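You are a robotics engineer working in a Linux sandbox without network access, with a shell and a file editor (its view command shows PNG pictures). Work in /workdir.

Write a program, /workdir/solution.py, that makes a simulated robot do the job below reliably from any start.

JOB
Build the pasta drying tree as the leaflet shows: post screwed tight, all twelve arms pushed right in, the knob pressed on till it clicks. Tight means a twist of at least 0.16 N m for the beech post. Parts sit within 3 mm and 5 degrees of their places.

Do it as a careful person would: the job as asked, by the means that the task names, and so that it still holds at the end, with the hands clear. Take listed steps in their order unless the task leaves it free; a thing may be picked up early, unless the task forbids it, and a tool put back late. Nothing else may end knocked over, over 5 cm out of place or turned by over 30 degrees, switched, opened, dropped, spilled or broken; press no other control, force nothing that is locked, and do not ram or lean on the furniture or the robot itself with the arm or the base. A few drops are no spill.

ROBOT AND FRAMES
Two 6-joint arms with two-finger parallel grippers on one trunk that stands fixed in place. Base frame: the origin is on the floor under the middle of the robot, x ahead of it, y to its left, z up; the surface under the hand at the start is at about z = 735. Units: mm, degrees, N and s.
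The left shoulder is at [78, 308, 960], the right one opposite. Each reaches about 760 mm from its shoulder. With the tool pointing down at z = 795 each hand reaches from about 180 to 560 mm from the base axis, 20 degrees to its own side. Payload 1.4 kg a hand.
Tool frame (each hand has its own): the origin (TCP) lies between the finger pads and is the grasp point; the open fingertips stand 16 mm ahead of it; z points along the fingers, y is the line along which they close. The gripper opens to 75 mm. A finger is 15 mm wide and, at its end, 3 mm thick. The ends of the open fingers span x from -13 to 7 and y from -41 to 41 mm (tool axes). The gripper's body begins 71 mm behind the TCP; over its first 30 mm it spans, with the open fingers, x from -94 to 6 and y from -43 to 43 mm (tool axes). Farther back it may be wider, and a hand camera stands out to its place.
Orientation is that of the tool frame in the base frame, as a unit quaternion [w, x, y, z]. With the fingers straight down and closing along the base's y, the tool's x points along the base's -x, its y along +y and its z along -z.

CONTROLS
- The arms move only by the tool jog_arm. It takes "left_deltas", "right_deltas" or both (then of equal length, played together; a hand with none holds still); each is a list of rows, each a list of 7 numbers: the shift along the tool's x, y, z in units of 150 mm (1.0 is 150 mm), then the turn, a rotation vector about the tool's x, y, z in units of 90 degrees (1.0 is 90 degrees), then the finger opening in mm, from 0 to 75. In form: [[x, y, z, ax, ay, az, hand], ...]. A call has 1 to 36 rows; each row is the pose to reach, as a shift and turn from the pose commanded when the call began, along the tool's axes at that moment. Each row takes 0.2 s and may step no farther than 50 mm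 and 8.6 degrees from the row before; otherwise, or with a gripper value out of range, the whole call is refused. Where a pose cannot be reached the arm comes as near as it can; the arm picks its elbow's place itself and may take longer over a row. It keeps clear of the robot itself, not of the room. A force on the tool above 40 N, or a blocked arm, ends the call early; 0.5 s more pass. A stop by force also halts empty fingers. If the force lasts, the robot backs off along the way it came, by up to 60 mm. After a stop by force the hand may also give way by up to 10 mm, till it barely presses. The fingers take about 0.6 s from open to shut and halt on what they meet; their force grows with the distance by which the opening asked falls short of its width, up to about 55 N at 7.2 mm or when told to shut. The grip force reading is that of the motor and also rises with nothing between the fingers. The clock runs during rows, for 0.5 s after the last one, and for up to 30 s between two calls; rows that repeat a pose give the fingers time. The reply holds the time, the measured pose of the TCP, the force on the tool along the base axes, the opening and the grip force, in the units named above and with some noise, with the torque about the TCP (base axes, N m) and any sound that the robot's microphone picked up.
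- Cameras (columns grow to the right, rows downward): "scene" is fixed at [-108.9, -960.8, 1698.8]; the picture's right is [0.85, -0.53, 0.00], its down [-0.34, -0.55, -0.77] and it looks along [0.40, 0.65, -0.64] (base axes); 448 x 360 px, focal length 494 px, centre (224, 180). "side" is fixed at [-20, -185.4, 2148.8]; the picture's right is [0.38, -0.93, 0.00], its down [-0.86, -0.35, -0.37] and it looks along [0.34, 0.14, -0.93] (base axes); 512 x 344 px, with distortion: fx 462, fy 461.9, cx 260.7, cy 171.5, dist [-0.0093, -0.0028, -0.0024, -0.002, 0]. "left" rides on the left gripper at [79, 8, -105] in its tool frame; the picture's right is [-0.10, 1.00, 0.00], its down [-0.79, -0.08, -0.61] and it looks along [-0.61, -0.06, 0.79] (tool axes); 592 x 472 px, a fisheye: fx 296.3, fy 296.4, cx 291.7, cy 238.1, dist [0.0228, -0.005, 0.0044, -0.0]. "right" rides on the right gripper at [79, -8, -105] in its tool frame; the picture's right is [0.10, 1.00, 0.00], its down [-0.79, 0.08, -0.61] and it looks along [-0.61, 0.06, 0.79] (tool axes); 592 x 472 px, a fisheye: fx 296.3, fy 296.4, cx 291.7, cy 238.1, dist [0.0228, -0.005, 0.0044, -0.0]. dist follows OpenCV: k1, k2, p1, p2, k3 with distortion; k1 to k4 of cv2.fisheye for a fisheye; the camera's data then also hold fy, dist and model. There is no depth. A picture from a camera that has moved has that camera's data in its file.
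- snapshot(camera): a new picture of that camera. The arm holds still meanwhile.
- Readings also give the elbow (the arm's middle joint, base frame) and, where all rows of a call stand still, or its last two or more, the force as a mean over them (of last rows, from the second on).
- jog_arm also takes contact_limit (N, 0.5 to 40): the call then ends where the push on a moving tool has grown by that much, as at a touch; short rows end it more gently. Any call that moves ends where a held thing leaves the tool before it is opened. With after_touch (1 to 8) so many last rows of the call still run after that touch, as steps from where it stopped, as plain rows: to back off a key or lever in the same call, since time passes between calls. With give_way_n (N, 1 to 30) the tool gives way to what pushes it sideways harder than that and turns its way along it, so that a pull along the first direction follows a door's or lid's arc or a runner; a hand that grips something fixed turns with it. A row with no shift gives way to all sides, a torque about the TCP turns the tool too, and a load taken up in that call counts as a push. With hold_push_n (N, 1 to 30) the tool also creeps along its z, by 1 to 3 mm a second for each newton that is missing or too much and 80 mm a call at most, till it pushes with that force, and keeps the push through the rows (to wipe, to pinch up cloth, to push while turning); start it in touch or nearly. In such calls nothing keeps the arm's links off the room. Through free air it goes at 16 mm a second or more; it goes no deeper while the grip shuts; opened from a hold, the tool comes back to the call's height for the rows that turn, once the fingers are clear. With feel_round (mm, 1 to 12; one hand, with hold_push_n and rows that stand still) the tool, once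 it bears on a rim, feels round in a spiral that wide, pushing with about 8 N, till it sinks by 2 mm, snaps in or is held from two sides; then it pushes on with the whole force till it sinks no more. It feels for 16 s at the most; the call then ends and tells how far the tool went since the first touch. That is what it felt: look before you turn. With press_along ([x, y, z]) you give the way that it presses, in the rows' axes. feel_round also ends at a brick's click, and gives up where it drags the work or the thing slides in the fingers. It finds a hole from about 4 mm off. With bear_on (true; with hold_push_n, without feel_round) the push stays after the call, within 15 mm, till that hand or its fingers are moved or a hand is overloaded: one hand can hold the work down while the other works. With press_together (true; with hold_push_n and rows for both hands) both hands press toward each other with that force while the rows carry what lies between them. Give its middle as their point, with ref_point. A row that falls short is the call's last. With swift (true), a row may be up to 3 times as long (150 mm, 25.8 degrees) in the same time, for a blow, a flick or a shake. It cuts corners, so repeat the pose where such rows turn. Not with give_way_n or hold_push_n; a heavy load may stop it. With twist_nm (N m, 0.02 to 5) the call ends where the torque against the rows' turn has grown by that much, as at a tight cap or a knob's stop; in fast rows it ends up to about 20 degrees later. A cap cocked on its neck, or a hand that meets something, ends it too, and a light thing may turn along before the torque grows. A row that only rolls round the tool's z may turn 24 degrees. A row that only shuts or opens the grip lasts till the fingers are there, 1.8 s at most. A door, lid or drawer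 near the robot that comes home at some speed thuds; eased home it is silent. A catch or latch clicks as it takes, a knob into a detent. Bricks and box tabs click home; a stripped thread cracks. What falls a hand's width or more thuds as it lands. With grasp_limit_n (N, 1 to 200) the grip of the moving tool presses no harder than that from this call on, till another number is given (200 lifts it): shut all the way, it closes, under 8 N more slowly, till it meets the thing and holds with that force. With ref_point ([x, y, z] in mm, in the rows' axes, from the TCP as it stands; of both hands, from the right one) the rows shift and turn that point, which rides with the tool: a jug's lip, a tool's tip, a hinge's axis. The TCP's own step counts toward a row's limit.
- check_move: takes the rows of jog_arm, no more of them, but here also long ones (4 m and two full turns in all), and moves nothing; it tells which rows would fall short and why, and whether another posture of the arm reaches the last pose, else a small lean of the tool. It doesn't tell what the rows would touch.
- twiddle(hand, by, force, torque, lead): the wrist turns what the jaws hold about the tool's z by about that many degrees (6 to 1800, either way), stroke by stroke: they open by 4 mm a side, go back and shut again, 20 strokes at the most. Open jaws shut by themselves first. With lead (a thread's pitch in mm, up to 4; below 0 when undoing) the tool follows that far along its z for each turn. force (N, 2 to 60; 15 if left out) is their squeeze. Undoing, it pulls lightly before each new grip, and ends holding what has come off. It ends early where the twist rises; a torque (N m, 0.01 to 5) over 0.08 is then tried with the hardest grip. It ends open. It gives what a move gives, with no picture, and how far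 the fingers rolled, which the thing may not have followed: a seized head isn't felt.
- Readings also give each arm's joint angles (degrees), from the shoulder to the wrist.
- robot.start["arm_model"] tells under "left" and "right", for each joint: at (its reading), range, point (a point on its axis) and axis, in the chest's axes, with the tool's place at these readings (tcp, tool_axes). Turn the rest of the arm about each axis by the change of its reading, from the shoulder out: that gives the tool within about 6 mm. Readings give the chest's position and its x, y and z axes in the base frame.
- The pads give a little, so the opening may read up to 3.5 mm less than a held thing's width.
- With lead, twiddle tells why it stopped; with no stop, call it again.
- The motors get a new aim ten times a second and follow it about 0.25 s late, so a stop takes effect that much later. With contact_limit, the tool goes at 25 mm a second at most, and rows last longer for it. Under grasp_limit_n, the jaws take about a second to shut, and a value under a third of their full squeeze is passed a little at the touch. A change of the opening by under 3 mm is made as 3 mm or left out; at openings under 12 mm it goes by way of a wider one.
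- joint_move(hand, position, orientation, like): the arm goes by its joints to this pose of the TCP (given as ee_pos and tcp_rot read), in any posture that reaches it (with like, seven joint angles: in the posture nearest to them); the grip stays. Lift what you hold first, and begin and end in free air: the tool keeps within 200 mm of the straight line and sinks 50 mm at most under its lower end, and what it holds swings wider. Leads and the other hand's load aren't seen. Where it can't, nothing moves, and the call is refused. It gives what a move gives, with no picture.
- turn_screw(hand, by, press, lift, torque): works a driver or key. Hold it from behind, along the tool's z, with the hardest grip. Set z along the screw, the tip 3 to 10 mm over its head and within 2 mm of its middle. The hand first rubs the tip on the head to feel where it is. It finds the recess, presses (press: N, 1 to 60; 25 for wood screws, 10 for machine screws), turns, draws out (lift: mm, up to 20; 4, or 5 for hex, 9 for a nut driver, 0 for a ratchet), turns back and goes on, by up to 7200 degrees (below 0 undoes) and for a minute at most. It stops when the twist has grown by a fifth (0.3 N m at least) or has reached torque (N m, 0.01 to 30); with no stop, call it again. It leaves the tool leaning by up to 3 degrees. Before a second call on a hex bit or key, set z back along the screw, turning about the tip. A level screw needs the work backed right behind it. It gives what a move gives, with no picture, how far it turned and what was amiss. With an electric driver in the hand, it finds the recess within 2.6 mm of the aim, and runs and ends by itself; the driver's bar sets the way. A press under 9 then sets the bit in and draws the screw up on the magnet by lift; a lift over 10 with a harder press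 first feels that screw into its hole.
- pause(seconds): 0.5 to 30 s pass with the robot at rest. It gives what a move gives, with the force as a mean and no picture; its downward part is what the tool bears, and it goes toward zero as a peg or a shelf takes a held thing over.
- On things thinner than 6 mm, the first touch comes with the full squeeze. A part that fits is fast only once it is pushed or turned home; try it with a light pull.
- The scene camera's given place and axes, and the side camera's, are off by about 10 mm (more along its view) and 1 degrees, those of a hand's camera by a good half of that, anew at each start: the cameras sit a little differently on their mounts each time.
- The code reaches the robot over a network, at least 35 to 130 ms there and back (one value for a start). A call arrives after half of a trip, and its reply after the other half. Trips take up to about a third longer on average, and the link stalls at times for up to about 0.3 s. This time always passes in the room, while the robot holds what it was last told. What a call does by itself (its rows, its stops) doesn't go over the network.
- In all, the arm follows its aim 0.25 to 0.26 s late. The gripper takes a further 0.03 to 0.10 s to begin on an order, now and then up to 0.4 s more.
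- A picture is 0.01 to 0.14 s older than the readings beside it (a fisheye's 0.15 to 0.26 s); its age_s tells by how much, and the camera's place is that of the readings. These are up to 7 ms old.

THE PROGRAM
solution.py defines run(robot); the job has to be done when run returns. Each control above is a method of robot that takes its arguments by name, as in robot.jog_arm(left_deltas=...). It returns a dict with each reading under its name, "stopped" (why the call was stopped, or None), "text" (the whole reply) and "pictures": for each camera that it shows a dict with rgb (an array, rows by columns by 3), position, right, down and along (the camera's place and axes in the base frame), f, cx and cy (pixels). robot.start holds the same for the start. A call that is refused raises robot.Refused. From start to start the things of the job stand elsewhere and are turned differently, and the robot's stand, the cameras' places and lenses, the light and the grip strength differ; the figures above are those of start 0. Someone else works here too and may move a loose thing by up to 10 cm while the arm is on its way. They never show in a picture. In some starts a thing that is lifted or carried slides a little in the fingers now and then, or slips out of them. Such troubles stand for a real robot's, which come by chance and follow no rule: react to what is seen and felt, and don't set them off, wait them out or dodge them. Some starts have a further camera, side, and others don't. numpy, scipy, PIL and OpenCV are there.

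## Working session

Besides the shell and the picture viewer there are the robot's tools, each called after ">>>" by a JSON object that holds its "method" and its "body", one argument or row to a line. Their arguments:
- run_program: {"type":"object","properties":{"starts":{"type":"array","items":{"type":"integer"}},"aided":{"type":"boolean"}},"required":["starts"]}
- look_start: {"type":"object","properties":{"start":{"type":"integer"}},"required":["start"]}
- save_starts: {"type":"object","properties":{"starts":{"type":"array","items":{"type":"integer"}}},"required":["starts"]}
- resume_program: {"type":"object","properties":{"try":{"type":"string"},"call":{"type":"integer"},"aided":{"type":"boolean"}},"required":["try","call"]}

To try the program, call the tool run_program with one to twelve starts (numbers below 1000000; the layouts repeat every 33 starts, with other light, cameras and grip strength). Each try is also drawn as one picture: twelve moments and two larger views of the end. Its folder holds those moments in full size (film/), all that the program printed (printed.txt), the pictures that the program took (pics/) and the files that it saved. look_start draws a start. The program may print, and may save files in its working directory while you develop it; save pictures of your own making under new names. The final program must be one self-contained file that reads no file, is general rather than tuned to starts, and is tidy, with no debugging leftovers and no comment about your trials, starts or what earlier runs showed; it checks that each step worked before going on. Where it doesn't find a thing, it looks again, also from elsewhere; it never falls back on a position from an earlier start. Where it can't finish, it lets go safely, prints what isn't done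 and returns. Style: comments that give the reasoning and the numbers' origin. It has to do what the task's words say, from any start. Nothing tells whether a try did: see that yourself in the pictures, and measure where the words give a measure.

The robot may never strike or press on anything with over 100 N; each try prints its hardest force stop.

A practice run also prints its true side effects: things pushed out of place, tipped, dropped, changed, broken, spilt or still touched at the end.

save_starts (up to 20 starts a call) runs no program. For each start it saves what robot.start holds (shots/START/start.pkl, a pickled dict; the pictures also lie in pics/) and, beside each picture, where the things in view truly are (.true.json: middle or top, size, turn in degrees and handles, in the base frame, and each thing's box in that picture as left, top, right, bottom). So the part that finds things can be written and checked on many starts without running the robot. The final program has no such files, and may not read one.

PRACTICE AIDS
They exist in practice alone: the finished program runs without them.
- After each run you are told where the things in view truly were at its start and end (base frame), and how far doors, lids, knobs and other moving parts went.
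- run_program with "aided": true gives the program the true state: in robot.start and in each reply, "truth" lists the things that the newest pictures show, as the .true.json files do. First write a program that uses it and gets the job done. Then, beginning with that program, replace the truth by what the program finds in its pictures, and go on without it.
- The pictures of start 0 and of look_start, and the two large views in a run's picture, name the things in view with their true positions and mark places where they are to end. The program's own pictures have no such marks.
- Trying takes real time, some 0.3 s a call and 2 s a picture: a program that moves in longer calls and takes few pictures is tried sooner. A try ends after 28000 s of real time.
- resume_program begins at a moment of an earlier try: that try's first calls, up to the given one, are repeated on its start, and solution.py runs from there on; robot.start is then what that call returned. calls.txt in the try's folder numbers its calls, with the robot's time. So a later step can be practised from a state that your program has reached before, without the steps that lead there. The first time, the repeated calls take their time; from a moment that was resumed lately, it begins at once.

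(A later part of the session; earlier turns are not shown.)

```bash
cd /workdir && ls runs/011_start9 runs/011_start9/film; grep -v "  see" runs/011_start9/dbg.txt | cut -c1-220 | sed -n 1,110p
```

```text
runs/011_start9:
calls.jsonl
calls.txt
ck_121_tight.bin
ck_124_end.bin
ck_124_tight.bin
ck_12_park_knob.bin
ck_23_mount_post.bin
ck_59_screw_post.bin
dbg.txt
film
film.png
pics
printed.txt
solution.py

runs/011_start9/film:
00_0s.png
01_23s.png
02_43s.png
03_70s.png
04_87s.png
05_106s.png
06_140s.png
07_180s.png
08_220s.png
09_277s.png
10_337s.png
11_381s.png
[0] CLUTCH 20.0
[1] play l rows=5 t=1.6 at [ 283.3  320.  1050.2] lag [-1.6 -0.4  1.   0.  -0.2  0.2] F [-0.8  0.5 -1.4] w 75.0   
[1] play r rows=5 t=1.6 at [ 282.3 -318.4 1051.3] lag [-0.6 -1.1 -0.1  0.2  0.2  0. ] F [ 2.  -0.6  1.5] w 75.0   
[2] TRUTH marbl[627,13,752,-5,0] beech[461,110,757,46,90] red t[397,-198,751,49,88]
[4] play l rows=9 t=4.1 at [ 435.7  239.8 1042.7] lag [ 2.6 -1.   0.2 -0.1 -0.4  0.3] F [-3.2 -0.1 -2. ] w 75.0   
[4] play r rows=9 t=4.1 at [ 436.1 -239.8 1042.9] lag [ 2.2  1.   0.  -0.2 -0.2 -0.2] F [-3.1 -0.9 -1.3] w 75.0   
[7] play l rows=10 t=6.8 at [ 342.7  137.3 1040. ] lag [-0.  -1.2  1.  -0.3 -0.4 -0.4] F [ 1.6 -1.5  0.4] w 75.0   
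[7] play r rows=10 t=6.8 at [ 343.  -137.  1040.8] lag [-0.3  0.9  0.2  0.2 -0.1  0.5] F [2.4 1.8 2. ] w 75.0   
[10] play l rows=10 t=9.6 at [ 408.5  358.7 1040.1] lag [-0.1  0.6 -0.  -0.3  0.4 -0.3] F [ 1.  -0.1  0.7] w 75.0   
[10] play r rows=10 t=9.6 at [ 408.3 -358.9 1040.9] lag [ 0.1 -0.4 -0.9  0.2  0.1  0.6] F [-3.6  0.5 -1.7] w 75.0   
[12] rack 1 [0.77, 0.79, 0.68, 0.75] [522. 279.   0.] 10
[12] rack -1 [0.8, 0.81, 0.53, 0.79] [ 462. -375.    0.] -14
[12] foot 1.2 [621.  12.   0.]
[12] post lying 0.62 [456. 117.   0.] -42
[12] post standing 0.65 [381. 180.   0.]
[12] holes 9.83 [9.83 0.92]
[12] knob 0.97 [ 393. -201.    0.]
[12] spot [390. -50. 735.] 24.32 214.17 8.36
[12] CHECKPOINT park_knob
[12] plan knob 69.88 ('right', array([ 320., -300.,  735.]), array([ 0.48,  0.53, -0.7 ]), array([ 0.33, -0.58, -0.74]))
[13] play l rows=10 t=18.1 at [ 280.3  315.7 1049.1] lag [-0.6  0.8  1.   0.1  0.   0.5] F [ 1.9 -0.4  1.7] w 75.0   
[14] play r rows=11 t=20.8 at [ 359.8 -238.8  793.8] lag [1.  2.4 1.1 0.4 0.1 0.2] F [ 1.6 -0.1  0.1] w 50.0   
[16] play r rows=8 t=23.1 at [ 390.3 -205.1  753.1] lag [ 1.4  0.5  0.   0.3 -0.1 -0.4] F [-0.6 -0.9  2.1] w 50.0   
[17] play r rows=2 t=24.8 at [ 391.2 -205.1  753.2] lag [ 0.5  0.5 -0.1  0.1  0.1  0.1] F [-0.9  0.   0.4] w 30.5 {'grasp_limit_n': 200}  
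[18] play r rows=5 t=26.4 at [ 390.8 -205.3  796.3] lag [ 0.4  0.2  1.9  0.1 -0.2  0.1] F [-0.2  0.  -2.2] w 30.5   
[19] TRUTH marbl[627,13,752,-5,0] beech[461,110,757,46,90] red t[397,-198,794,41,88]
[20] play r rows=11 t=29.2 at [ 318.9 -297.8  803.1] lag [ 0.2 -0.3  1.2 -0.8  0.   0.8] F [ 0.6 -0.5  0.7] w 30.2   
[21] play r rows=9 t=31.6 at [ 318.1 -298.3  769.1] lag [ 1.1 -0.   1.2 -0.7 -0.4  0.6] F [0.  0.3 1. ] w 29.9   
[22] play r rows=9 t=34.2 at [ 298.2 -265.1  814. ] lag [-0.1  1.4 -0.2  0.6  0.1 -0.3] F [ 0.5 -0.4 -0.8] w 49.9   
[23] TRUTH marbl[627,13,752,-5,0] beech[461,110,757,46,90] red t[317,-299,757,120,0]
[23] CHECKPOINT mount_post
[23] post plan 45.84 ('left', (140, 5.0, 110))
[24] play r rows=12 t=37.5 at [ 281.7 -319.4 1050.4] lag [ 0.2  0.8  1.2  0.3  0.1 -0.5] F [ 0.5 -0.3 -1.6] w 49.9   
[25] play l rows=9 t=39.9 at [468.5  89.5 818. ] lag [ 0.8 -0.5  0.4  0.2 -0.2 -0.4] F [-3.4  3.2  1. ] w 62.0   
[27] play l rows=6 t=41.8 at [469.6  98.9 761.6] lag [ 2.1  1.1 -1.2  0.3  0.  -0.1] F [-4.5  1.9  1. ] w 62.0   
[28] play l rows=3 t=42.9 at [473.7  99.5 760. ] lag [ 0.1  1.7 -0.8  0.2  0.2 -0. ] F [-5.7  3.1  0.5] w 62.0   
[29] play l rows=2 t=44.1 at [473.8  99.5 759.5] lag [-0.   1.7 -0.3  0.3  0.2 -0. ] F [ 0.7 -2.   2.7] w 43.5 {'grasp_limit_n': 200}  
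[30] play l rows=5 t=45.6 at [474.8  98.  802.8] lag [-1.2  2.9  5.9  0.4  0.5  0. ] F [-0.8 -0.6 -4.5] w 43.5   
[31] TRUTH marbl[627,13,752,-5,0] beech[463,110,799,46,90] red t[317,-299,757,120,0]
[32] play l rows=14 t=49.1 at [395.2 395.2 940.2] lag [ 2.1  1.5  7.2 -0.5 -2.5  0.6] F [ 1.3 -0.8 -3.7] w 43.5   
[33] play r rows=11 t=51.9 at [585.8   1.4 821.9] lag [-1.3  0.6 -0.8  0.2 -0.2 -0.1] F [0.  0.2 1.2] w 25.9   
[34] TRUTH marbl[627,13,752,-5,0] beech[397,398,925,127,3] red t[317,-299,757,120,0]
[35] play r rows=9 t=54.4 at [623.   13.6 778.1] lag [-1.6 -1.4 -2.9 -0.4  0.3  0.2] F [-6.8 -2.8  1.1] w 25.9   
[36] play r rows=2 t=55.3 at [622.2  12.6 776.1] lag [-2.3 -1.9 -3.7 -0.7  0.6  0.1] F [-4.  -1.9  1.8] w 25.9   
[37] play r rows=2 t=56.5 at [623.   11.9 776.6] lag [-3.1 -1.2 -4.3 -0.4  0.7  0.5] F [1.4 1.1 2.8] w 7.0 {'grasp_limit_n': 200}  
[38] play r rows=36 t=64.3 at [478.6 -28.1 775. ] lag [-28.4 -10.1 -15.   -3.    6.5   1.3] F [9.  2.8 0.4] w 7.2   
[39] play r rows=16 t=68.0 at [387.8 -53.1 776.8] lag [-2.6  1.8 -0.2  0.   0.5  0.5] F [ 2.8 -0.9 -0.5] w 7.0   
[40] play r rows=8 t=70.4 at [350.1 -62.1 821.3] lag [-0.4 -0.5  0.9 -0.1  0.1 -0.4] F [ 2.1  1.1 -1.3] w 40.0   
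[41] TRUTH marbl[400,-51,752,-1,0] beech[396,398,926,127,2] red t[317,-299,757,120,0]
[42] play r rows=11 t=73.2 at [ 282.6 -319.1 1050.1] lag [-0.7  0.4  1.4  0.4  0.1  0.4] F [ 1.   1.  -0.6] w 40.0   
[43] play l rows=10 t=75.8 at [395.8 -50.3 931.4] lag [ 0.7 -1.1  3.5 -1.1 -0.9  0.6] F [-0.3 -2.2 -2.2] w 43.5   
[44] TRUTH marbl[400,-51,752,-1,0] beech[397,-50,916,87,1] red t[317,-299,757,120,0]
[45] play r rows=9 t=78.3 at [ 424.5 -139.1  854.8] lag [-0.4  1.4 -1.1  0.3 -0.2  0.4] F [-3.5  0.2 -0.3] w 75.0   
[46] post off [  3.61   0.77 -11.96  -0.19  -0.04  -0.  ]
[47] play l rows=5 t=79.9 at [397.2 -52.  919.7] lag [ 2.2 -0.6  3.4 -1.4 -0.9  0.6] F [-0.8 -0.9 -0.9] w 43.5   
[48] play r rows=3 t=81.1 at [ 424.9 -139.   854.3] lag [-0.8  1.3 -0.7  0.1 -0.1  0.3] F [0.8 0.2 0.2] w 75.0   
[49] TRUTH marbl[400,-51,752,-1,0] beech[400,-48,905,87,1] red t[317,-299,757,120,0]
[49] post off [ 0.54 -4.59 -2.71 -0.82 -0.14 -0.  ]
[50] play l rows=2 t=82.2 at [398.3 -54.2 915.9] lag [ 1.4 -1.   4.7 -1.5 -0.8  0.5] F [-1.2  2.5 -1.4] w 43.5   
[51] TRUTH marbl[400,-51,752,-1,0] beech[401,-50,901,87,1] red t[317,-299,757,120,0]
[51] post off [-1.03 -1.25  1.27 -0.32  0.08  0.  ]
[52] play l rows=2 t=83.3 at [398.3 -54.4 915.6] lag [ 0.6 -1.1  6.3 -1.4 -0.8  0.4] F [ 0.  -0.4 -3. ] w 43.5   
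[53] TRUTH marbl[400,-51,752,-1,0] beech[401,-51,901,87,0] red t[317,-299,757,120,0]
[53] post off [-1.01  0.05  1.48  0.09  0.07 -0.  ]
[54] play r rows=5 t=84.9 at [ 433.2 -170.   878. ] lag [ 0.1 -1.  -1.4 -0.2 -0.2  0.3] F [-2.5  1.1  0.1] w 75.0   
[55] play r rows=9 t=87.3 at [ 283.6 -317.9 1050.3] lag [-1.6 -0.9  1.3 -0.   0.3 -0.8] F [ 1.3 -0.3  1.3] w 75.0   
[56] play l rows=36 t=95.2 at [388.7 -50.8 904.3] lag [ 3.1  5.6 -8.9  1.3  1.9  1.7] F [-1.5 -1.8  5.1] w 43.5   
[57] play l rows=13 t=98.3 at [391.2 -46.7 906.2] lag [ 5.7  2.1 -2.5  0.9  0.9  2. ] F [-5.9  1.1  1.3] w 43.5   
[58] play l rows=5 t=99.9 at [390.7 -47.1 907.9] lag [ 3.9 -2.8 13.1 -1.9 -3.2 -0.6] F [-2.7  1.9 -5. ] w 43.5   
[58] rise 1.69
[59] play l rows=2 t=100.9 at [389.9 -46.7 906.6] lag [ 1.3  0.  -0.4  0.1  0.4  0.7] F [-0.8 -0.6 -0.3] w 43.5   
[59] CHECKPOINT screw_post
[60] play l rows=25 t=106.5 at [389.7 -51.3 853.5] lag [-0.2 -0.4 -0.2  0.2 -0.1  0.3] F [-1.3  2.9  1.7] w 70.5   
[61] TRUTH marbl[386,-49,752,-14,0] beech[386,-49,892,-25,0] red t[317,-299,757,120,0]
[61] holes 0.0 [0.]
[61] stroke 0 behind 0.0 0.05 0.0 0.68 [388.71 -52.19 766.67]
[62] play l rows=29 t=114.5 at [387.1 -48.3 850.8] lag [ 2.3 -0.2  1.2  0.2  0.1  0.3] F [-6.1  1.8  0.7] w 43.7 {'grasp_limit_n': 20.0}  
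[62] twist [-0.06 -0.37  0.07] 16.3
[63] play l rows=21 t=119.3 at [385.4 -52.8 852.5] lag [-0.4 -0.  -0.4  0.3 -0.2  0.5] F [ 0.1  1.4 -0.1] w 69.7   
[64] TRUTH marbl[384,-50,752,-16,0] beech[384,-50,891,-135,0] red t[317,-299,757,120,0]
[64] holes 0.03 [0.03]
[64] stroke 1 behind -8.0 0.01 0.03 0.57 [385.82 -52.68 765.85]
[65] play l rows=29 t=127.5 at [385.3 -48.6 849.5] lag [ 1.2 -0.4  1.7 -0.3  0.1  0. ] F [-6.4  3.9  1.1] w 43.8 {'grasp_limit_n': 20.0}  
[65] twist [ 0.   -0.39  0.11] 16.3
[66] play l rows=21 t=132.3 at [383.  -53.5 851.4] lag [-0.9  0.2 -0.2  0.1 -0.2  0.4] F [-0.2  2.6  1. ] w 69.8   
[67] TRUTH marbl[382,-50,752,-18,0] beech[382,-50,890,115,0] red t[317,-299,757,120,0]
[67] holes 0.0 [0.]
[67] stroke 2 behind 0.0 -0.14 0.0 0.67 [384.52 -52.7  764.74]
[68] play l rows=29 t=140.4 at [382.5 -48.4 848.2] lag [ 2.7 -0.6  2.  -0.3 -0.1  0.4] F [-2.7  2.7 -0.3] w 43.7 {'grasp_limit_n': 20.0}  
[68] twist [-0.12 -0.32  0.02] 16.7
[69] play l rows=21 t=145.2 at [381.  -53.4 850.3] lag [-0.2  0.1 -0.2 -0.  -0.4  0.2] F [0.  2.4 1.6] w 69.7   
[70] TRUTH marbl[379,-50,752,-20,0] beech[379,-50,890,4,0] red t[317,-299,757,120,0]
[70] holes 0.0 [0.]
[70] stroke 3 behind 0.0 -0.29 0.0 0.58 [381.29 -52.87 763.83]
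[71] play l rows=29 t=153.9 at [379.9 -49.9 848.7] lag [ 2.   0.7  0.5 -0.3 -0.1  0.2] F [-4.3  1.9 -0.2] w 43.5 {'grasp_limit_n': 20.0}  
[71] twist [-0.12 -0.17  0.05] 16.3
[72] play l rows=21 t=158.7 at [378.3 -53.8 849.4] lag [-0.7  0.2 -0.2  0.5 -0.2  0.3] F [0.3 3.2 0.5] w 69.5   
[73] TRUTH marbl[377,-50,752,-21,0] beech[377,-50,889,-106,0] red t[317,-299,757,120,0]
[73] holes 0.0 [0.]
[73] stroke 4 behind -12.0 -11.83 0.0 0.57 [380.51 -53.83 763.05]
[74] play l rows=29 t=166.7 at [379.8 -49.7 846.9] lag [ 1.4 -0.4  1.5 -0.2  0.2 -0.1] F [-2.9  4.8  1.6] w 43.5 {'grasp_limit_n': 20.0}  
[74] twist [-0.08 -0.28 -0.02] 16.2
[75] play l rows=21 t=171.5 at [377.2 -54.5 848.3] lag [-0.4  0.   0.2  0.4 -0.2  0.2] F [-0.8  2.7  0.7] w 70.4   
[76] TRUTH marbl[377,-50,752,-21,0] beech[377,-50,888,144,0] red t[317,-299,757,120,0]
[76] holes 0.0 [0.]
[76] stroke 5 behind -72.0 -71.88 0.0 0.6 [379.69 -53.04 762.02]
[77] play l rows=30 t=179.8 at [379.3 -48.5 845.2] lag [ 1.1 -0.8  2.2 -0.1  0.1  0.1] F [-4.8  3.2  0.6] w 43.5 {'grasp_limit_n': 20.0}  
[77] twist [-0.12 -0.38  0.08] 15.9
[78] play l rows=21 t=184.5 at [376.3 -54.4 848.4] lag [-0.3  0.7 -1.   0.3 -0.1  0.3] F [-0.1 -0.7  0.9] w 70.4   
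[79] TRUTH marbl[375,-50,752,-23,0] beech[375,-50,887,34,0] red t[317,-299,757,120,0]
```

View /workdir/runs/011_start9/film.png

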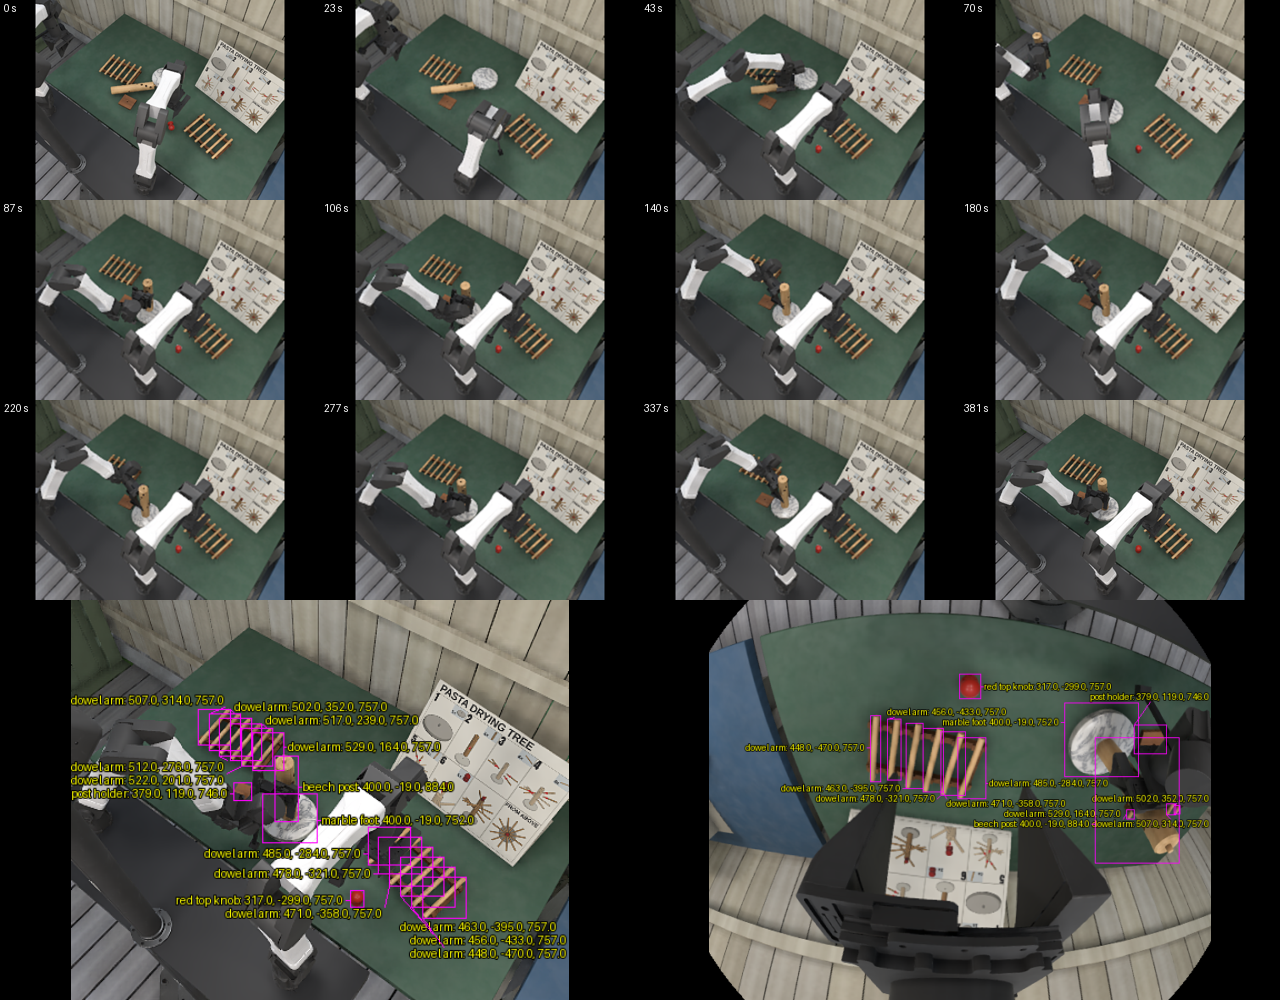

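```bash
cd /workdir && grep -v "  see" runs/011_start9/dbg.txt | cut -c1-200 | sed -n 110,220p | grep -E "TRUTH|twist"; ls runs/011_start9/pics | grep png | tr '\n' ' '; cat runs/011_start9/printed.txt | tail -5; cat shots/9/pics/*scene*.true.json | head -c 3000
```

```text
[79] TRUTH marbl[375,-50,752,-23,0] beech[375,-50,887,34,0] red t[317,-299,757,120,0]
[80] twist [-0.06 -0.21  0.01] 16.1
[82] TRUTH marbl[374,-51,752,-24,0] beech[374,-51,886,-75,0] red t[317,-299,757,120,0]
[83] twist [-0.04 -0.32  0.04] 15.9
[85] TRUTH marbl[373,-51,752,-25,0] beech[373,-51,885,176,0] red t[317,-299,757,120,0]
[86] twist [ 0.03 -0.25  0.24] 15.6
[88] TRUTH marbl[370,-50,752,-27,0] beech[370,-50,884,71,0] red t[317,-299,757,120,0]
[89] twist [-0.39  0.25  0.13] 17.4
[91] TRUTH marbl[385,-41,752,-74,0] beech[385,-41,884,14,0] red t[317,-299,757,120,0]
[92] twist [-0.55  0.26  0.27] 16.3
[94] TRUTH marbl[394,-32,752,-116,0] beech[394,-32,884,-28,0] red t[317,-299,757,120,0]
[95] twist [-0.06 -0.03  0.17] 16.2
[97] TRUTH marbl[397,-22,752,-145,0] beech[397,-22,884,-57,0] red t[317,-299,757,120,0]
[98] twist [ 0.05 -0.2   0.33] 15.4
[100] TRUTH marbl[394,-19,752,-155,0] beech[394,-19,884,-66,0] red t[317,-299,757,120,0]
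[101] twist [-0.52  0.15  0.33] 17.6
[103] TRUTH marbl[406,-14,752,166,0] beech[406,-14,884,-106,0] red t[317,-299,757,120,0]
[104] twist [-0.06  0.13  0.54] 17.4
[106] TRUTH marbl[403,-31,752,134,0] beech[403,-31,884,-137,0] red t[317,-299,757,120,0]
[107] twist [-0.02  0.06  0.31] 16.7
[109] TRUTH marbl[411,-21,752,94,0] beech[411,-21,884,-178,0] red t[317,-299,757,120,0]
[110] twist [ 0.12  0.18 -0.12] 16.3
[112] TRUTH marbl[411,-13,752,65,0] beech[411,-13,884,154,0] red t[317,-299,757,120,0]
[113] twist [-0.34 -0.31  0.34] 16.4
[115] TRUTH marbl[411,-12,752,60,0] beech[411,-12,884,148,0] red t[317,-299,757,120,0]
[116] twist [ 0.16 -0.5   0.22] 15.7
[118] TRUTH marbl[405,-5,752,40,0] beech[405,-5,884,128,0] red t[317,-299,757,120,0]
[119] twist [-0.12  0.18  0.27] 17.1
[121] TRUTH marbl[413,3,752,-5,0] beech[413,3,884,83,0] red t[317,-299,757,120,0]
[122] twist [0.04 0.14 0.17] 51.6
[124] TRUTH marbl[400,-19,752,-91,0] beech[400,-19,884,-3,0] red t[317,-299,757,120,0]
000_left.png 000_right.png 000_scene.png 000_side.png 002_left.png 003_right.png 005_left.png 006_right.png 009_left.png 010_right.png 012_left.png 013_right.png 017_right.png 022_right.png 027_right.png 031_left.png 037_left.png 041_right.png 051_right.png 055_left.png 057_right.png 061_right.png 063_right.png 065_right.png 077_left.png 081_left.png 085_left.png 089_left.png 093_left.png 097_left.png 101_left.png 105_left.png 109_left.png 113_left.png 117_left.png 121_left.png 125_left.png 129_left.png 132_left.png 136_left.png 140_left.png 143_left.png 147_left.png 151_left.png 154_left.png 158_left.png {"time_s": 0.0, "things": [{"name": "marble foot", "centre": [627.0, 13.0, 752.0], "size": [150.0, 150.0, 35.0], "yaw": -5.0, "tilt": 0, "foot_top_z": [735.0, 770.0], "box": [210, 122, 230, 158]}, {"name":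 "dowel arm", "centre": [502.0, 352.0, 757.0], "size": [150.0, 12.0, 12.0], "yaw": 7.0, "tilt": 0, "foot_top_z": [751.0, 763.0], "box": [114, 98, 143, 130]}, {"name": "dowel arm", "centre": [507.0, 314.0, 757.0], "size": [150.0, 12.0, 12.0], "yaw": 7.0, "tilt": 0, "foot_top_z": [751.0, 763.0], "box": [124, 102, 152, 135]}, {"name": "dowel arm", "centre": [512.0, 276.0, 757.0], "size": [150.0, 12.0, 12.0], "yaw": 7.0, "tilt": 0, "foot_top_z": [751.0, 763.0], "box": [133, 106, 162, 140]}, {"name": "dowel arm", "centre": [517.0, 239.0, 757.0], "size": [150.0, 12.0, 12.0], "yaw": 7.0, "tilt": 0, "foot_top_z": [751.0, 763.0], "box": [143, 111, 171, 144]}, {"name": "dowel arm", "centre": [522.0, 201.0, 757.0], "size": [150.0, 12.0, 12.0], "yaw": 7.0, "tilt": 0, "foot_top_z": [751.0, 763.0], "box": [153, 115, 181, 149]}, {"name": "dowel arm", "centre": [529.0, 164.0, 757.0], "size": [150.0, 12.0, 12.0], "yaw": 7.0, "tilt": 0, "foot_top_z": [751.0, 763.0], "box": [163, 119, 191, 153]}, {"name": "dowel arm", "centre": [485.0, -284.0, 757.0], "size": [150.0, 12.0, 12.0], "yaw": -11.0, "tilt": 0, "foot_top_z": [751.0, 763.0], "box": [267, 204, 305, 238]}, {"name": "dowel arm", "centre": [478.0, -321.0, 757.0], "size": [150.0, 12.0, 12.0], "yaw": -11.0, "tilt": 0, "foot_top_z": [751.0, 763.0], "box": [276, 213, 315, 247]}, {"name": "dowel arm", "centre": [471.0, -358.0, 757.0], "size": [150.0, 12.0, 12.0], "yaw": -11.0, "tilt": 0, "foot_top_z": [751.0, 763.0], "box": [286, 222, 325, 257]}, {"name": "dowel arm", "centre": [463.0, -395.0, 757.0], "size": [150.0, 12.0, 12.0], "yaw": -11.0, "tilt": 0, "foot_top_z": [751.0, 763.0], "box": [296, 231, 335, 266]}, {"name": "dowel arm", "centre": [456.0, -433.0, 757.0], "size": [150.0, 12.0, 12.0], "yaw": -11.0, "tilt": 0, "foot_top_z": [751.0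, 763.0], "box": [306, 240, 345, 276]}, {"name": "dowel arm", "centre": [448.0, -470.0, 757.0], "size": [150.0, 12.0, 12.0], "yaw": -11.0, "tilt": 0, "foot_top_z": [751.0, 763.0], "box": [316, 249, 355, 286]}, {"name": "beech post", "centre": [461.0, 110.0, 757.0], "size": [44.0, 44.0, 250.0], "yaw": 46.0, "tilt": 90, "foot_top_z": [734.0, 780.0], "box": [135, 147, 216, 170]}, {"name": "red top knob", "centre": [397.0, -198.0, 751.0], "size": [32.0, 32.0, 45.0], "yaw": 49.0, "tilt": 88, "foot_top_z": [734.0, 768.0], "box": [238, 218, 250, 235]}, {"name": "arm holder", "centre": [467.0, -377.0, 746.0], "size": [224.0, 112.0, 22.0], "yaw": -101.0, "tilt": 0, "foot_top_z": [735.0, 757.0], "box": [268, 207, 353, 288]}]}
```

```bash
cd /workdir && for s in 6 3 14 8; do echo == $s; grep -E "body|Mishap" runs/011_start$s/dbg.txt | cut -c1-420 | head -4; done; cat fakebot.py; cat mont.py
```

```text
== 6
[14] play r rows=16 t=22.1 at [ 297.9 -103.9  818.6] lag [-0.2  0.4 -0.1 -0.  -0.   0.1] F [-0.2  0.4 -0.1] w 50.1   [('right hand out of reach, approached as far as the arm can', "row 13 (row 13: the arm would meet the robot's body; short by 6.0 mm and 2.0 degrees)")]
[15] play r rows=4 t=22.9 at [ 297.8 -103.8  818.6] lag [-0.2  0.1 -0.1 -0.   0.   0.1] F [-0.4  0.   2. ] w 50.1   [('right hand out of reach, approached as far as the arm can', "row 1 (row 1: the arm would meet the robot's body; short by 10.0 mm and 4.0 degrees)")]
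[16] play r rows=5 t=23.7 at [ 296.7 -104.2  817.9] lag [-0.3  0.5  0.1  0.1 -0.   0.1] F [ 0.9 -0.5  2.1] w 50.1   [('right hand out of reach, approached as far as the arm can', "row 1 (row 1: the arm would meet the robot's body; short by 6.0 mm and 2.0 degrees)")]
    raise Mishap("an arm was stopped on its way")
== 3
[20] play r rows=10 t=28.1 at [256.4 -61.7 788.9] lag [-0.4  0.2 -0.1 -0.  -0.   0. ] F [ 0.1 -0.1  0.3] w 30.2   [('right hand out of reach, approached as far as the arm can', "row 6 (row 6: the arm would meet the robot's body; short by 1.0 mm and 5.0 degrees)")]
[21] play r rows=6 t=28.8 at [256.3 -61.9 788.8] lag [-0.3  0.2 -0.  -0.  -0.   0. ] F [-0.3 -0.4  0.5] w 30.2   [('right hand out of reach, approached as far as the arm can', "row 1 (row 1: the arm would meet the robot's body; short by 1.0 mm and 4.0 degrees)")]
[22] play r rows=6 t=29.6 at [256.4 -61.8 788.9] lag [-0.4  0.2 -0.1 -0.  -0.   0. ] F [-0.2 -1.   0.8] w 30.2   [('right hand out of reach, approached as far as the arm can', "row 1 (row 1: the arm would meet the robot's body; short by 1.0 mm and 4.0 degrees)")]
    raise Mishap("an arm was stopped on its way")
== 14
[14] play l rows=12 t=21.2 at [252.1  -7.4 822.4] lag [-0.4 -0.3 -0.1  0.  -0.  -0. ] F [-0.5  0.3  1.4] w 49.9   [('left hand out of reach, approached as far as the arm can', "row 9 (row 9: the arm would meet the robot's body; short by 8.0 mm and 1.0 degrees)")]
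[15] play l rows=4 t=22.0 at [252.1  -7.3 822.3] lag [-0.4 -0.3 -0.1  0.  -0.  -0. ] F [-0.8  0.4  1.1] w 49.9   [('left hand out of reach, approached as far as the arm can', "row 1 (row 1: the arm would meet the robot's body; short by 24.0 mm and 3.0 degrees)")]
[16] play l rows=4 t=22.9 at [252.   -7.4 822.4] lag [-0.4 -0.2 -0.2 -0.   0.  -0. ] F [-0.8  0.2  2. ] w 49.9   [('left hand out of reach, approached as far as the arm can', "row 1 (row 1: the arm would meet the robot's body; short by 24.0 mm and 3.0 degrees)")]
    raise Mishap("an arm was stopped on its way")
== 8
[27] play l rows=12 t=42.2 at [276.7 374.  825.9] lag [-0.   0.3 -0.  -0.  -0.   0.1] F [2.1 1.3 0.7] w 62.1   [('left hand out of reach, approached as far as the arm can', "row 10 (row 10: the arm would meet the robot's body; short by 5.0 mm and 3.0 degrees)")]
[28] play l rows=4 t=43.2 at [273.7 373.9 822.7] lag [ 0.   0.3  0.1 -0.  -0.   0.1] F [-0.4  0.8  0.4] w 62.1   [('left hand out of reach, approached as far as the arm can', "row 2 (row 2: the arm would meet the robot's body; short by 5.0 mm and 4.0 degrees)")]
[29] play l rows=3 t=44.0 at [273.7 373.9 822.7] lag [ 0.   0.3  0.1 -0.  -0.   0.1] F [-0.7 -0.2  0.7] w 62.1   [('left hand out of reach, approached as far as the arm can', "row 1 (row 1: the arm would meet the robot's body; short by 5.0 mm and 3.0 degrees)")]
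    raise Mishap("an arm was stopped on its way")
"""plans on recorded survey pictures with a perfect arm, to catch plain errors"""
from replay import *
import pickle
class Plain:
    class Refused(Exception): pass
    def __init__(s,g,d):
        s.g=g; s.start=json.loads(open(d+'/calls.jsonl').readline())['r']; s.start['pictures']={}; s.F=sorted(glob.glob(d+'/pics/*.png'))[4:12]; s.t=0; s.T={}; s.w={'left':75,'right':75}
        for h in s.w: w=s.start[h+'_tcp_rot']; s.T[h]=g['frame'](g['Rotation'].from_quat(w[1:]+w[:1]).as_matrix(),s.start[h+'_ee_pos'])
    def snapshot(s,camera):
        if not s.F: raise Done('no more pictures')
        f=s.F.pop(0); p=json.load(open(f[:-4]+'.json')); p['rgb']=np.array(Image.open(f).convert('RGB')); return dict(pictures={camera:p})
    def jog_arm(s,**kw):
        g=s.g; r=dict(stopped=None)
        for h in s.w:
            if h+'_deltas' in kw:
                x=np.array(kw[h+'_deltas'][-1]); s.T[h]=s.T[h]@g['frame'](g['rot'](x[3:6]*90),x[:3]*150); s.w[h]=x[6]; n=len(kw[h+'_deltas'])
            q=g['Rotation'].from_matrix(s.T[h][:3,:3]).as_quat(); r.update({h+'_ee_pos':s.T[h][:3,3].tolist(),h+'_tcp_rot':[q[3],*q[:3]],h+'_gripper_width':s.w[h],h+'_force':[0,0,0],h+'_wrist_torque':[0,0,0]})
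        s.t+=.2*n+.5; r['time_s']=s.t; return r
if __name__=='__main__':
    g=load(None); os.makedirs('/tmp/rp',exist_ok=True); os.chdir('/tmp/rp')
    for s in sys.argv[1:]:
        try: g['run'](Plain(g,f'/workdir/runs/007_start{s}'))
        except Done as e: pass
        os.system(f"echo {s}; grep -v '  see' dbg.txt | grep -E 'plan|route|Error' | cut -c1-200; tail -1 dbg.txt | cut -c1-150")
import sys
from PIL import Image, ImageDraw
# mont.py out cols scale [crop=l,t,r,b] files...
out,cols,sc=sys.argv[1],int(sys.argv[2]),float(sys.argv[3]); fs=sys.argv[4:]; crop=None
if fs[0].startswith('crop='): crop=tuple(map(int,fs[0][5:].split(','))); fs=fs[1:]
ims=[]
for f in fs:
    im=Image.open(f).convert('RGB')
    if crop: im=im.crop(crop)
    im=im.resize((int(im.width*sc),int(im.height*sc)),Image.BICUBIC); ImageDraw.Draw(im).text((4,4),f.split('/')[-1][:-4]+' '+(f.split('/')[1] if f.count('/')>1 else ''),fill=(255,255,0)); ims.append(im)
w=max(i.width for i in ims); h=max(i.height for i in ims)
W=Image.new('RGB',(w*cols,h*((len(ims)+cols-1)//cols)))
for i,im in enumerate(ims): W.paste(im,((i%cols)*w,(i//cols)*h))
W.save(out)
```

```bash
cd /workdir && python3 mont.py v/m.png 2 1.6 runs/011_start6/film/11*.png runs/011_start8/film/11*.png runs/011_start9/pics/000_side.png runs/011_start9/pics/089_left.png 2>&1; ls runs/011_start6/film; cat > /tmp/t.py <<'E'
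import json,sys,numpy as np
sys.path.insert(0,'/workdir')
g={}; exec(open('/workdir/src/p1_base.py').read(),g)
np.set_printoptions(precision=1,suppress=True)
for s,h in ((6,'right'),(3,'right'),(14,'left'),(8,'left')):
    L=[json.loads(l) for l in open(f'/workdir/runs/011_start{s}/calls.jsonl')]
    r=L[-1]['r']; q=np.array(r[h+'_joint angles']); side=1 if h=='left' else -1
    w=r[h+'_tcp_rot']; T=g['frame'](g['Rotation'].from_quat(w[1:]+w[:1]).as_matrix(),r[h+'_ee_pos']); q=g['joints_for'](side,T)
    T,p,a=g['chain'](side,q); print(s,h,q,'\n',p,'\n cam',g['carry'](T,[79,0,-105]),T[:3,3],T[:3,2])
E
python3 /tmp/t.py
```

```text
00_0s.png
01_0s.png
02_7s.png
03_7s.png
04_7s.png
05_7s.png
06_19s.png
07_19s.png
08_19s.png
09_19s.png
10_24s.png
11_24s.png
6 right [ 49.7  18.4 125.1  30.8 122.5  59.3] 
 [[  60.  -300.   960. ]
 [  72.9 -284.7  960. ]
 [ 126.7 -221.3 1210.5]
 [ 252.2  -73.2 1049.4]
 [ 257.   -67.6  975.8]
 [ 257.   -67.6  975.8]] 
 cam [180.6 -70.6 861.6] [ 296.6 -109.5  813.7] [ 0.5 -0.3 -0.8]
3 right [ 53.1  18.7 129.4  19.  104.5  47.5] 
 [[  60.  -300.   960. ]
 [  72.  -284.   960. ]
 [ 122.8 -216.3 1210.1]
 [ 231.   -71.9 1033.8]
 [ 240.9  -58.6  961.7]
 [ 240.9  -58.6  961.7]] 
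 cam [145.4 -65.2 863.1] [254.5 -57.6 790.2] [ 0.3  0.  -0.9]
14 left [ 63.1  15.  131.1   2.  105.6   6.2] 
 [[  60.   300.   960. ]
 [  69.   282.2  960. ]
 [ 100.   221.2 1215. ]
 [ 184.3   55.  1044.9]
 [ 202.    20.2  982.1]
 [ 202.    20.2  982.1]] 
 cam [173.3  85.  864.4] [259.6  -4.5 821.9] [ 0.5 -0.3 -0.8]
8 left [-44.2   1.5 148.3  27.1  72.4  79.2] 
 [[  60.   300.   960. ]
 [  74.3  313.9  960. ]
 [  79.3  318.8 1223.9]
 [ 204.9  440.9 1042.4]
 [ 207.8  443.7  968.5]
 [ 207.8  443.7  968.5]] 
 cam [285.4 332.7 945.3] [271.4 378.  822.8] [ 0.2 -0.2 -1. ]
```

View /workdir/v/m.png

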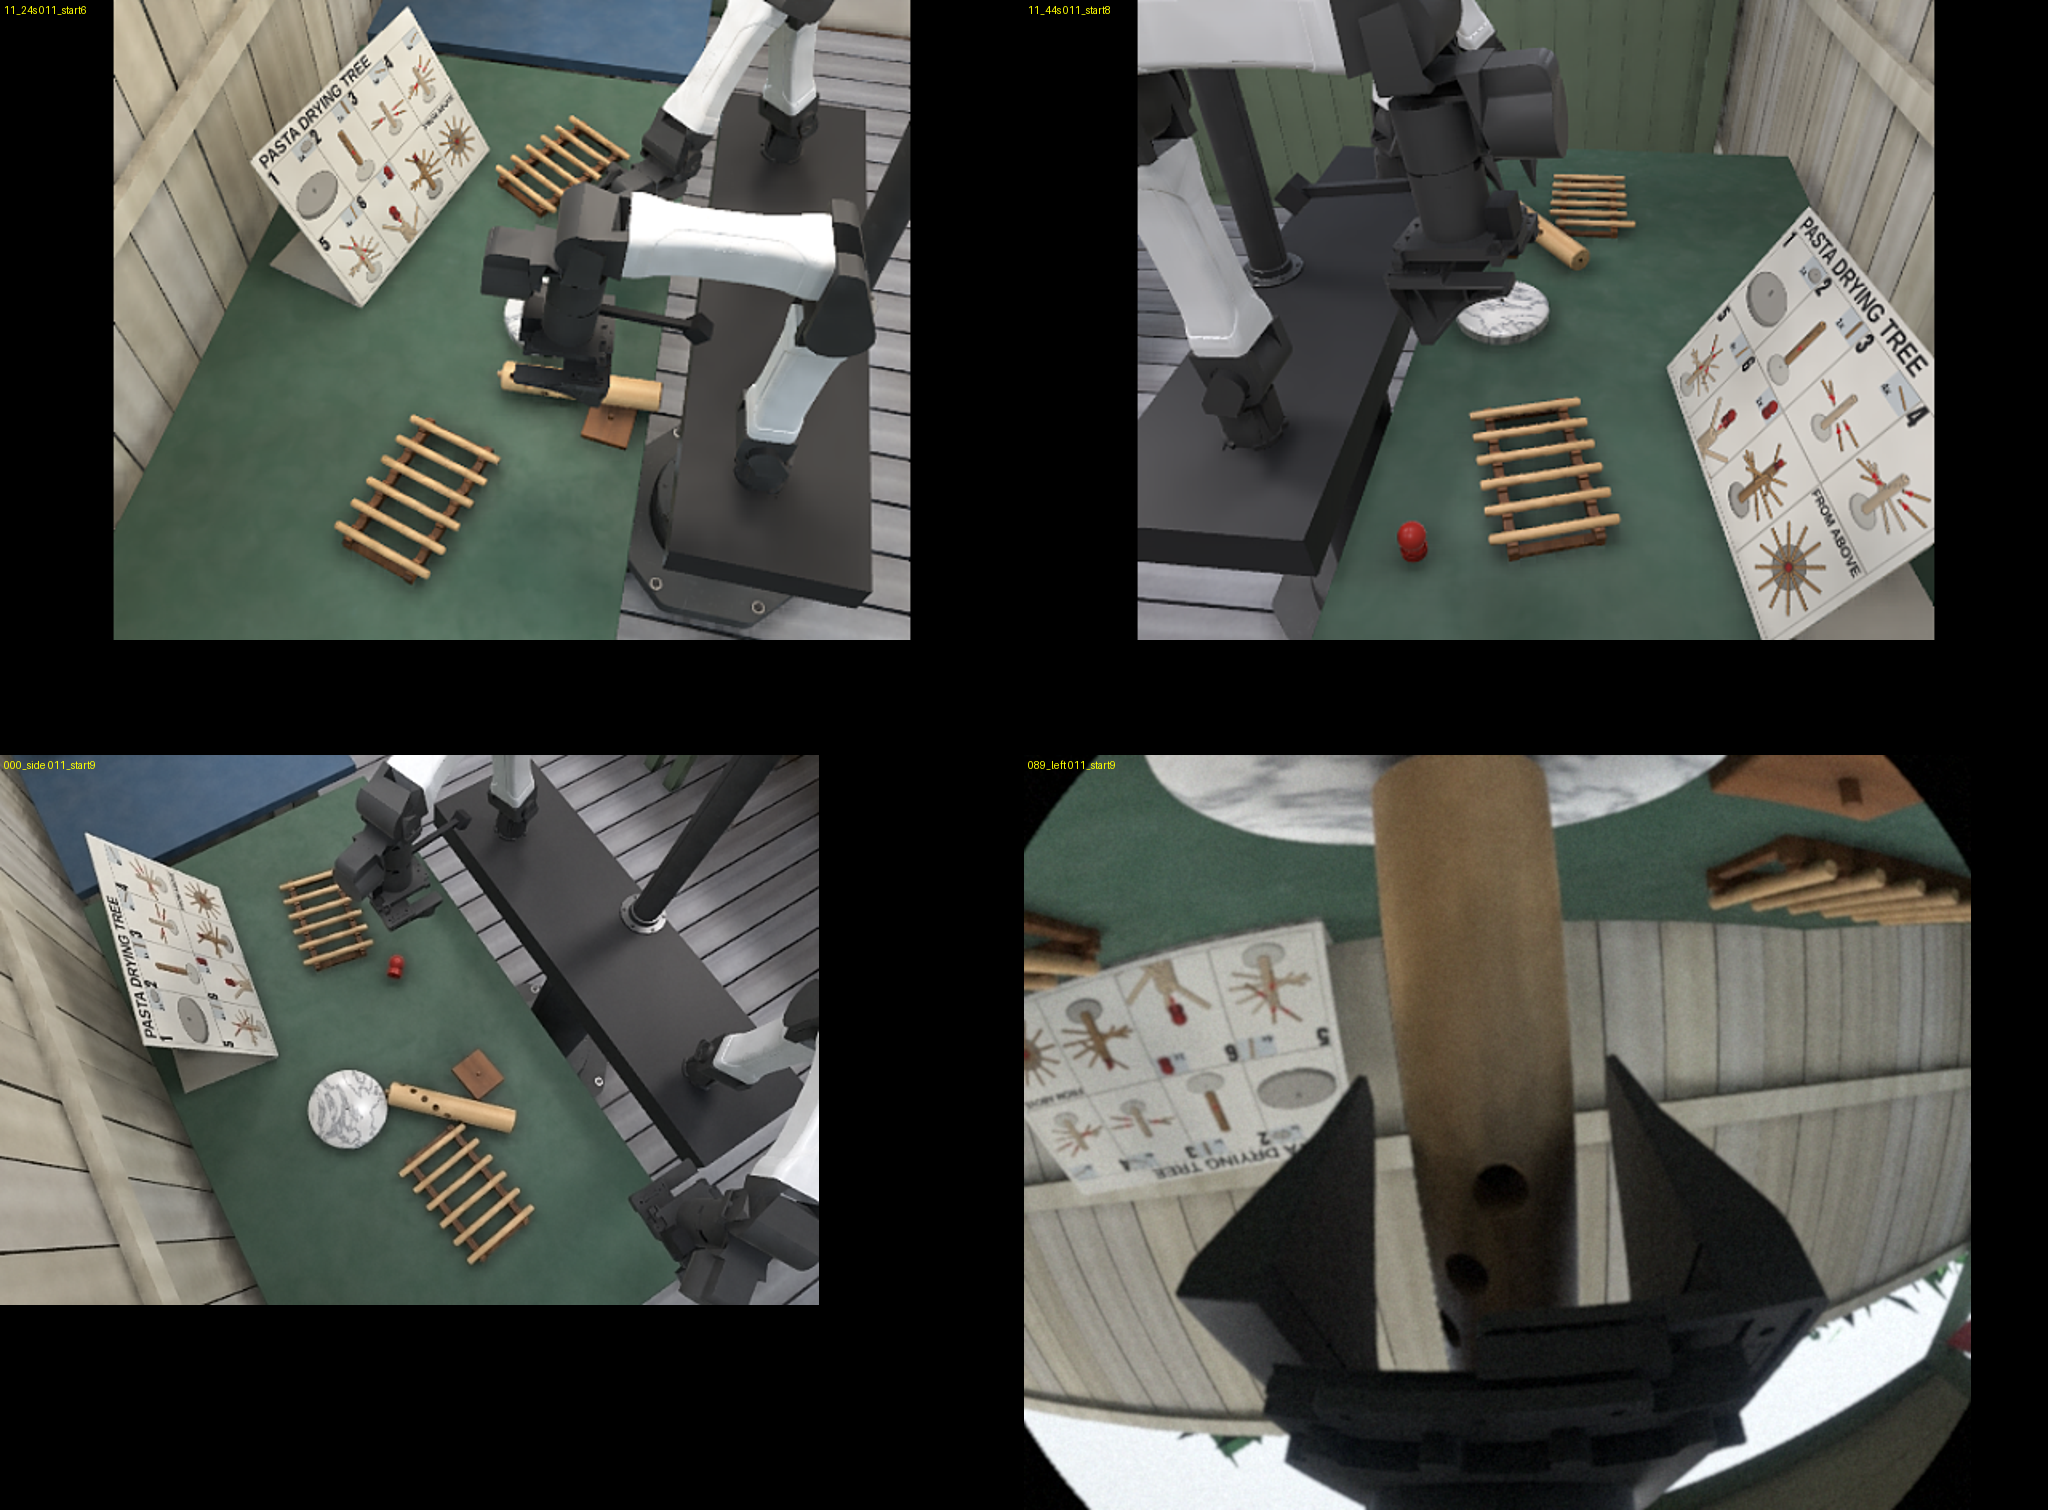

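```bash
cd /workdir && cat > e5.py <<'E'
def experiment(job):
    import json
    job.play({arm: job.rows(arm, through([arm.told, SURVEY[0]]), TRAVEL) for arm in job.arms})
    rnd = np.random.default_rng(int(job.arms[1].force[0] * 10) + 1000); out = []
    def check(arm, Q, kind):
        local = inv(chain(arm.side, arm.told)[0]) @ chain(arm.side, Q)[0]
        rows = np.c_[place(local) / 150, rotvec(local[:, :3, :3]) / 90, np.full(len(Q), 50)]
        try: r = job.robot.check_move(**{arm.name + '_deltas': rows.tolist()})['text']
        except job.robot.Refused as e: r = 'REFUSED ' + str(e)
        out.append(dict(side=arm.side, Q=Q.tolist(), kind=kind, text=r, other=job.other(arm).told.tolist()))
    n = 0
    while n < 220:
        arm = job.arms[n % 2]
        R = pointing(rnd.uniform(-120, 120), rnd.uniform(0, 75), rnd.choice([0, 0, 180, rnd.uniform(-180, 180)]))
        p = np.array([420, arm.side * rnd.uniform(-100, 560), rnd.uniform(750, 1000)])
        Q = joints_for(arm.side, frame(R, p - np.arange(32)[:, None] * 10 * X))
        ok = leeway(Q) > 2
        if not ok[:8].any(): continue
        a = ok.argmax(); b = a + np.argmin(np.r_[ok[a:], False])
        if b < 18 or abs(np.diff(Q[a:b], axis=0)).max() > 20: continue
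        check(arm, np.vstack([np.linspace(arm.told, Q[a], 5)[1:-1], Q[a:b]]), 'plate'); n += 1
    n = 0
    while n < 120:
        arm = job.arms[n % 2]
        q = rnd.uniform([-40, -10, 25, -80, 10, -115], [75, 90, 160, 86, 170, 115])
        T = chain(arm.side, q)[0]
        if not (T[0, 3] > 300 and 750 < T[2, 3] < 1100): continue
        check(arm, np.linspace(arm.told, q, 31)[1:], 'free'); n += 1
    json.dump(out, open('probe.json', 'w'))
E
python3 build.py exp=e5.py
```

```text
(no output)
```

>>> {"method": "run_program", "body": {
  "starts": [3,6]
}}

```text
start 3: the program ran to its end; ended at 15 s after 341 calls; force stops 0; side effects: none; picture: runs/012_start3/film.png
truly, at the start (base frame, mm): marble foot middle [465.0, -9.0, 752.0], turned -140.0 degrees; dowel arm middle [556.0, 458.0, 757.0], turned -24.0 degrees; dowel arm middle [541.0, 423.0, 757.0], turned -24.0 degrees; dowel arm middle [525.0, 388.0, 757.0], turned -24.0 degrees; dowel arm middle [510.0, 354.0, 757.0], turned -24.0 degrees; dowel arm middle [494.0, 319.0, 757.0], turned -24.0 degrees; dowel arm middle [479.0, 284.0, 757.0], turned -24.0 degrees; dowel arm middle [346.0, -201.0, 757.0], turned -10.0 degrees; dowel arm middle [339.0, -239.0, 757.0], turned -10.0 degrees; dowel arm middle [333.0, -276.0, 757.0], turned -10.0 degrees; dowel arm middle [326.0, -313.0, 757.0], turned -10.0 degrees; dowel arm middle [320.0, -351.0, 757.0], turned -10.0 degrees; dowel arm middle [313.0, -388.0, 757.0], turned -10.0 degrees; beech post middle [336.0, 72.0, 757.0], turned 96.0 degrees; red top knob middle [259.0, -54.0, 751.0], turned -123.0 degrees; post holder middle [222.0, 207.0, 746.0], turned -98.0 degrees
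truly, at the end (base frame, mm): marble foot middle [465.0, -9.0, 752.0], turned -140.0 degrees; dowel arm middle [556.0, 458.0, 757.0], turned -24.0 degrees; dowel arm middle [541.0, 423.0, 757.0], turned -24.0 degrees; dowel arm middle [525.0, 388.0, 757.0], turned -24.0 degrees; dowel arm middle [510.0, 354.0, 757.0], turned -24.0 degrees; dowel arm middle [494.0, 319.0, 757.0], turned -24.0 degrees; dowel arm middle [479.0, 284.0, 757.0], turned -24.0 degrees; dowel arm middle [346.0, -201.0, 757.0], turned -10.0 degrees; dowel arm middle [339.0, -239.0, 757.0], turned -10.0 degrees; dowel arm middle [333.0, -276.0, 757.0], turned -10.0 degrees; dowel arm middle [326.0, -313.0, 757.0], turned -10.0 degrees; dowel arm middle [320.0, -351.0, 757.0], turned -10.0 degrees; dowel arm middle [313.0, -388.0, 757.0], turned -10.0 degrees; beech post middle [336.0, 72.0, 757.0], turned 96.0 degrees; red top knob middle [259.0, -54.0, 751.0], turned -123.0 degrees; arm holder middle [329.0, -295.0, 746.0], turned -100.0 degrees

start 6: the program ran to its end; ended at 34 s after 341 calls; force stops 0; side effects: none; picture: runs/012_start6/film.png
truly, at the start (base frame, mm): marble foot middle [386.0, 37.0, 752.0], turned 96.0 degrees; dowel arm middle [533.0, 473.0, 757.0], turned -16.0 degrees; dowel arm middle [522.0, 437.0, 757.0], turned -16.0 degrees; dowel arm middle [511.0, 400.0, 757.0], turned -16.0 degrees; dowel arm middle [501.0, 364.0, 757.0], turned -16.0 degrees; dowel arm middle [490.0, 327.0, 757.0], turned -16.0 degrees; dowel arm middle [479.0, 291.0, 757.0], turned -16.0 degrees; dowel arm middle [483.0, -222.0, 757.0], turned -34.0 degrees; dowel arm middle [461.0, -253.0, 757.0], turned -34.0 degrees; dowel arm middle [440.0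, -284.0, 757.0], turned -34.0 degrees; dowel arm middle [418.0, -316.0, 757.0], turned -34.0 degrees; dowel arm middle [397.0, -347.0, 757.0], turned -34.0 degrees; dowel arm middle [375.0, -378.0, 757.0], turned -34.0 degrees; beech post middle [319.0, 168.0, 766.0], turned 18.0 degrees; red top knob middle [320.0, -104.0, 751.0], turned -24.0 degrees; arm holder middle [429.0, -300.0, 746.0], turned -124.0 degrees
truly, at the end (base frame, mm): marble foot middle [386.0, 37.0, 752.0], turned 96.0 degrees; dowel arm middle [533.0, 473.0, 757.0], turned -16.0 degrees; dowel arm middle [522.0, 437.0, 757.0], turned -16.0 degrees; dowel arm middle [511.0, 400.0, 757.0], turned -16.0 degrees; dowel arm middle [501.0, 364.0, 757.0], turned -16.0 degrees; dowel arm middle [490.0, 327.0, 757.0], turned -16.0 degrees; dowel arm middle [479.0, 291.0, 757.0], turned -16.0 degrees; dowel arm middle [483.0, -222.0, 757.0], turned -34.0 degrees; dowel arm middle [461.0, -253.0, 757.0], turned -34.0 degrees; dowel arm middle [440.0, -284.0, 757.0], turned -34.0 degrees; dowel arm middle [418.0, -316.0, 757.0], turned -34.0 degrees; dowel arm middle [397.0, -347.0, 757.0], turned -34.0 degrees; dowel arm middle [375.0, -378.0, 757.0], turned -34.0 degrees; beech post middle [319.0, 168.0, 766.0], turned 18.0 degrees; red top knob middle [320.0, -104.0, 751.0], turned -24.0 degrees; post holder middle [262.0, 203.0, 746.0], turned -97.0 degrees
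```

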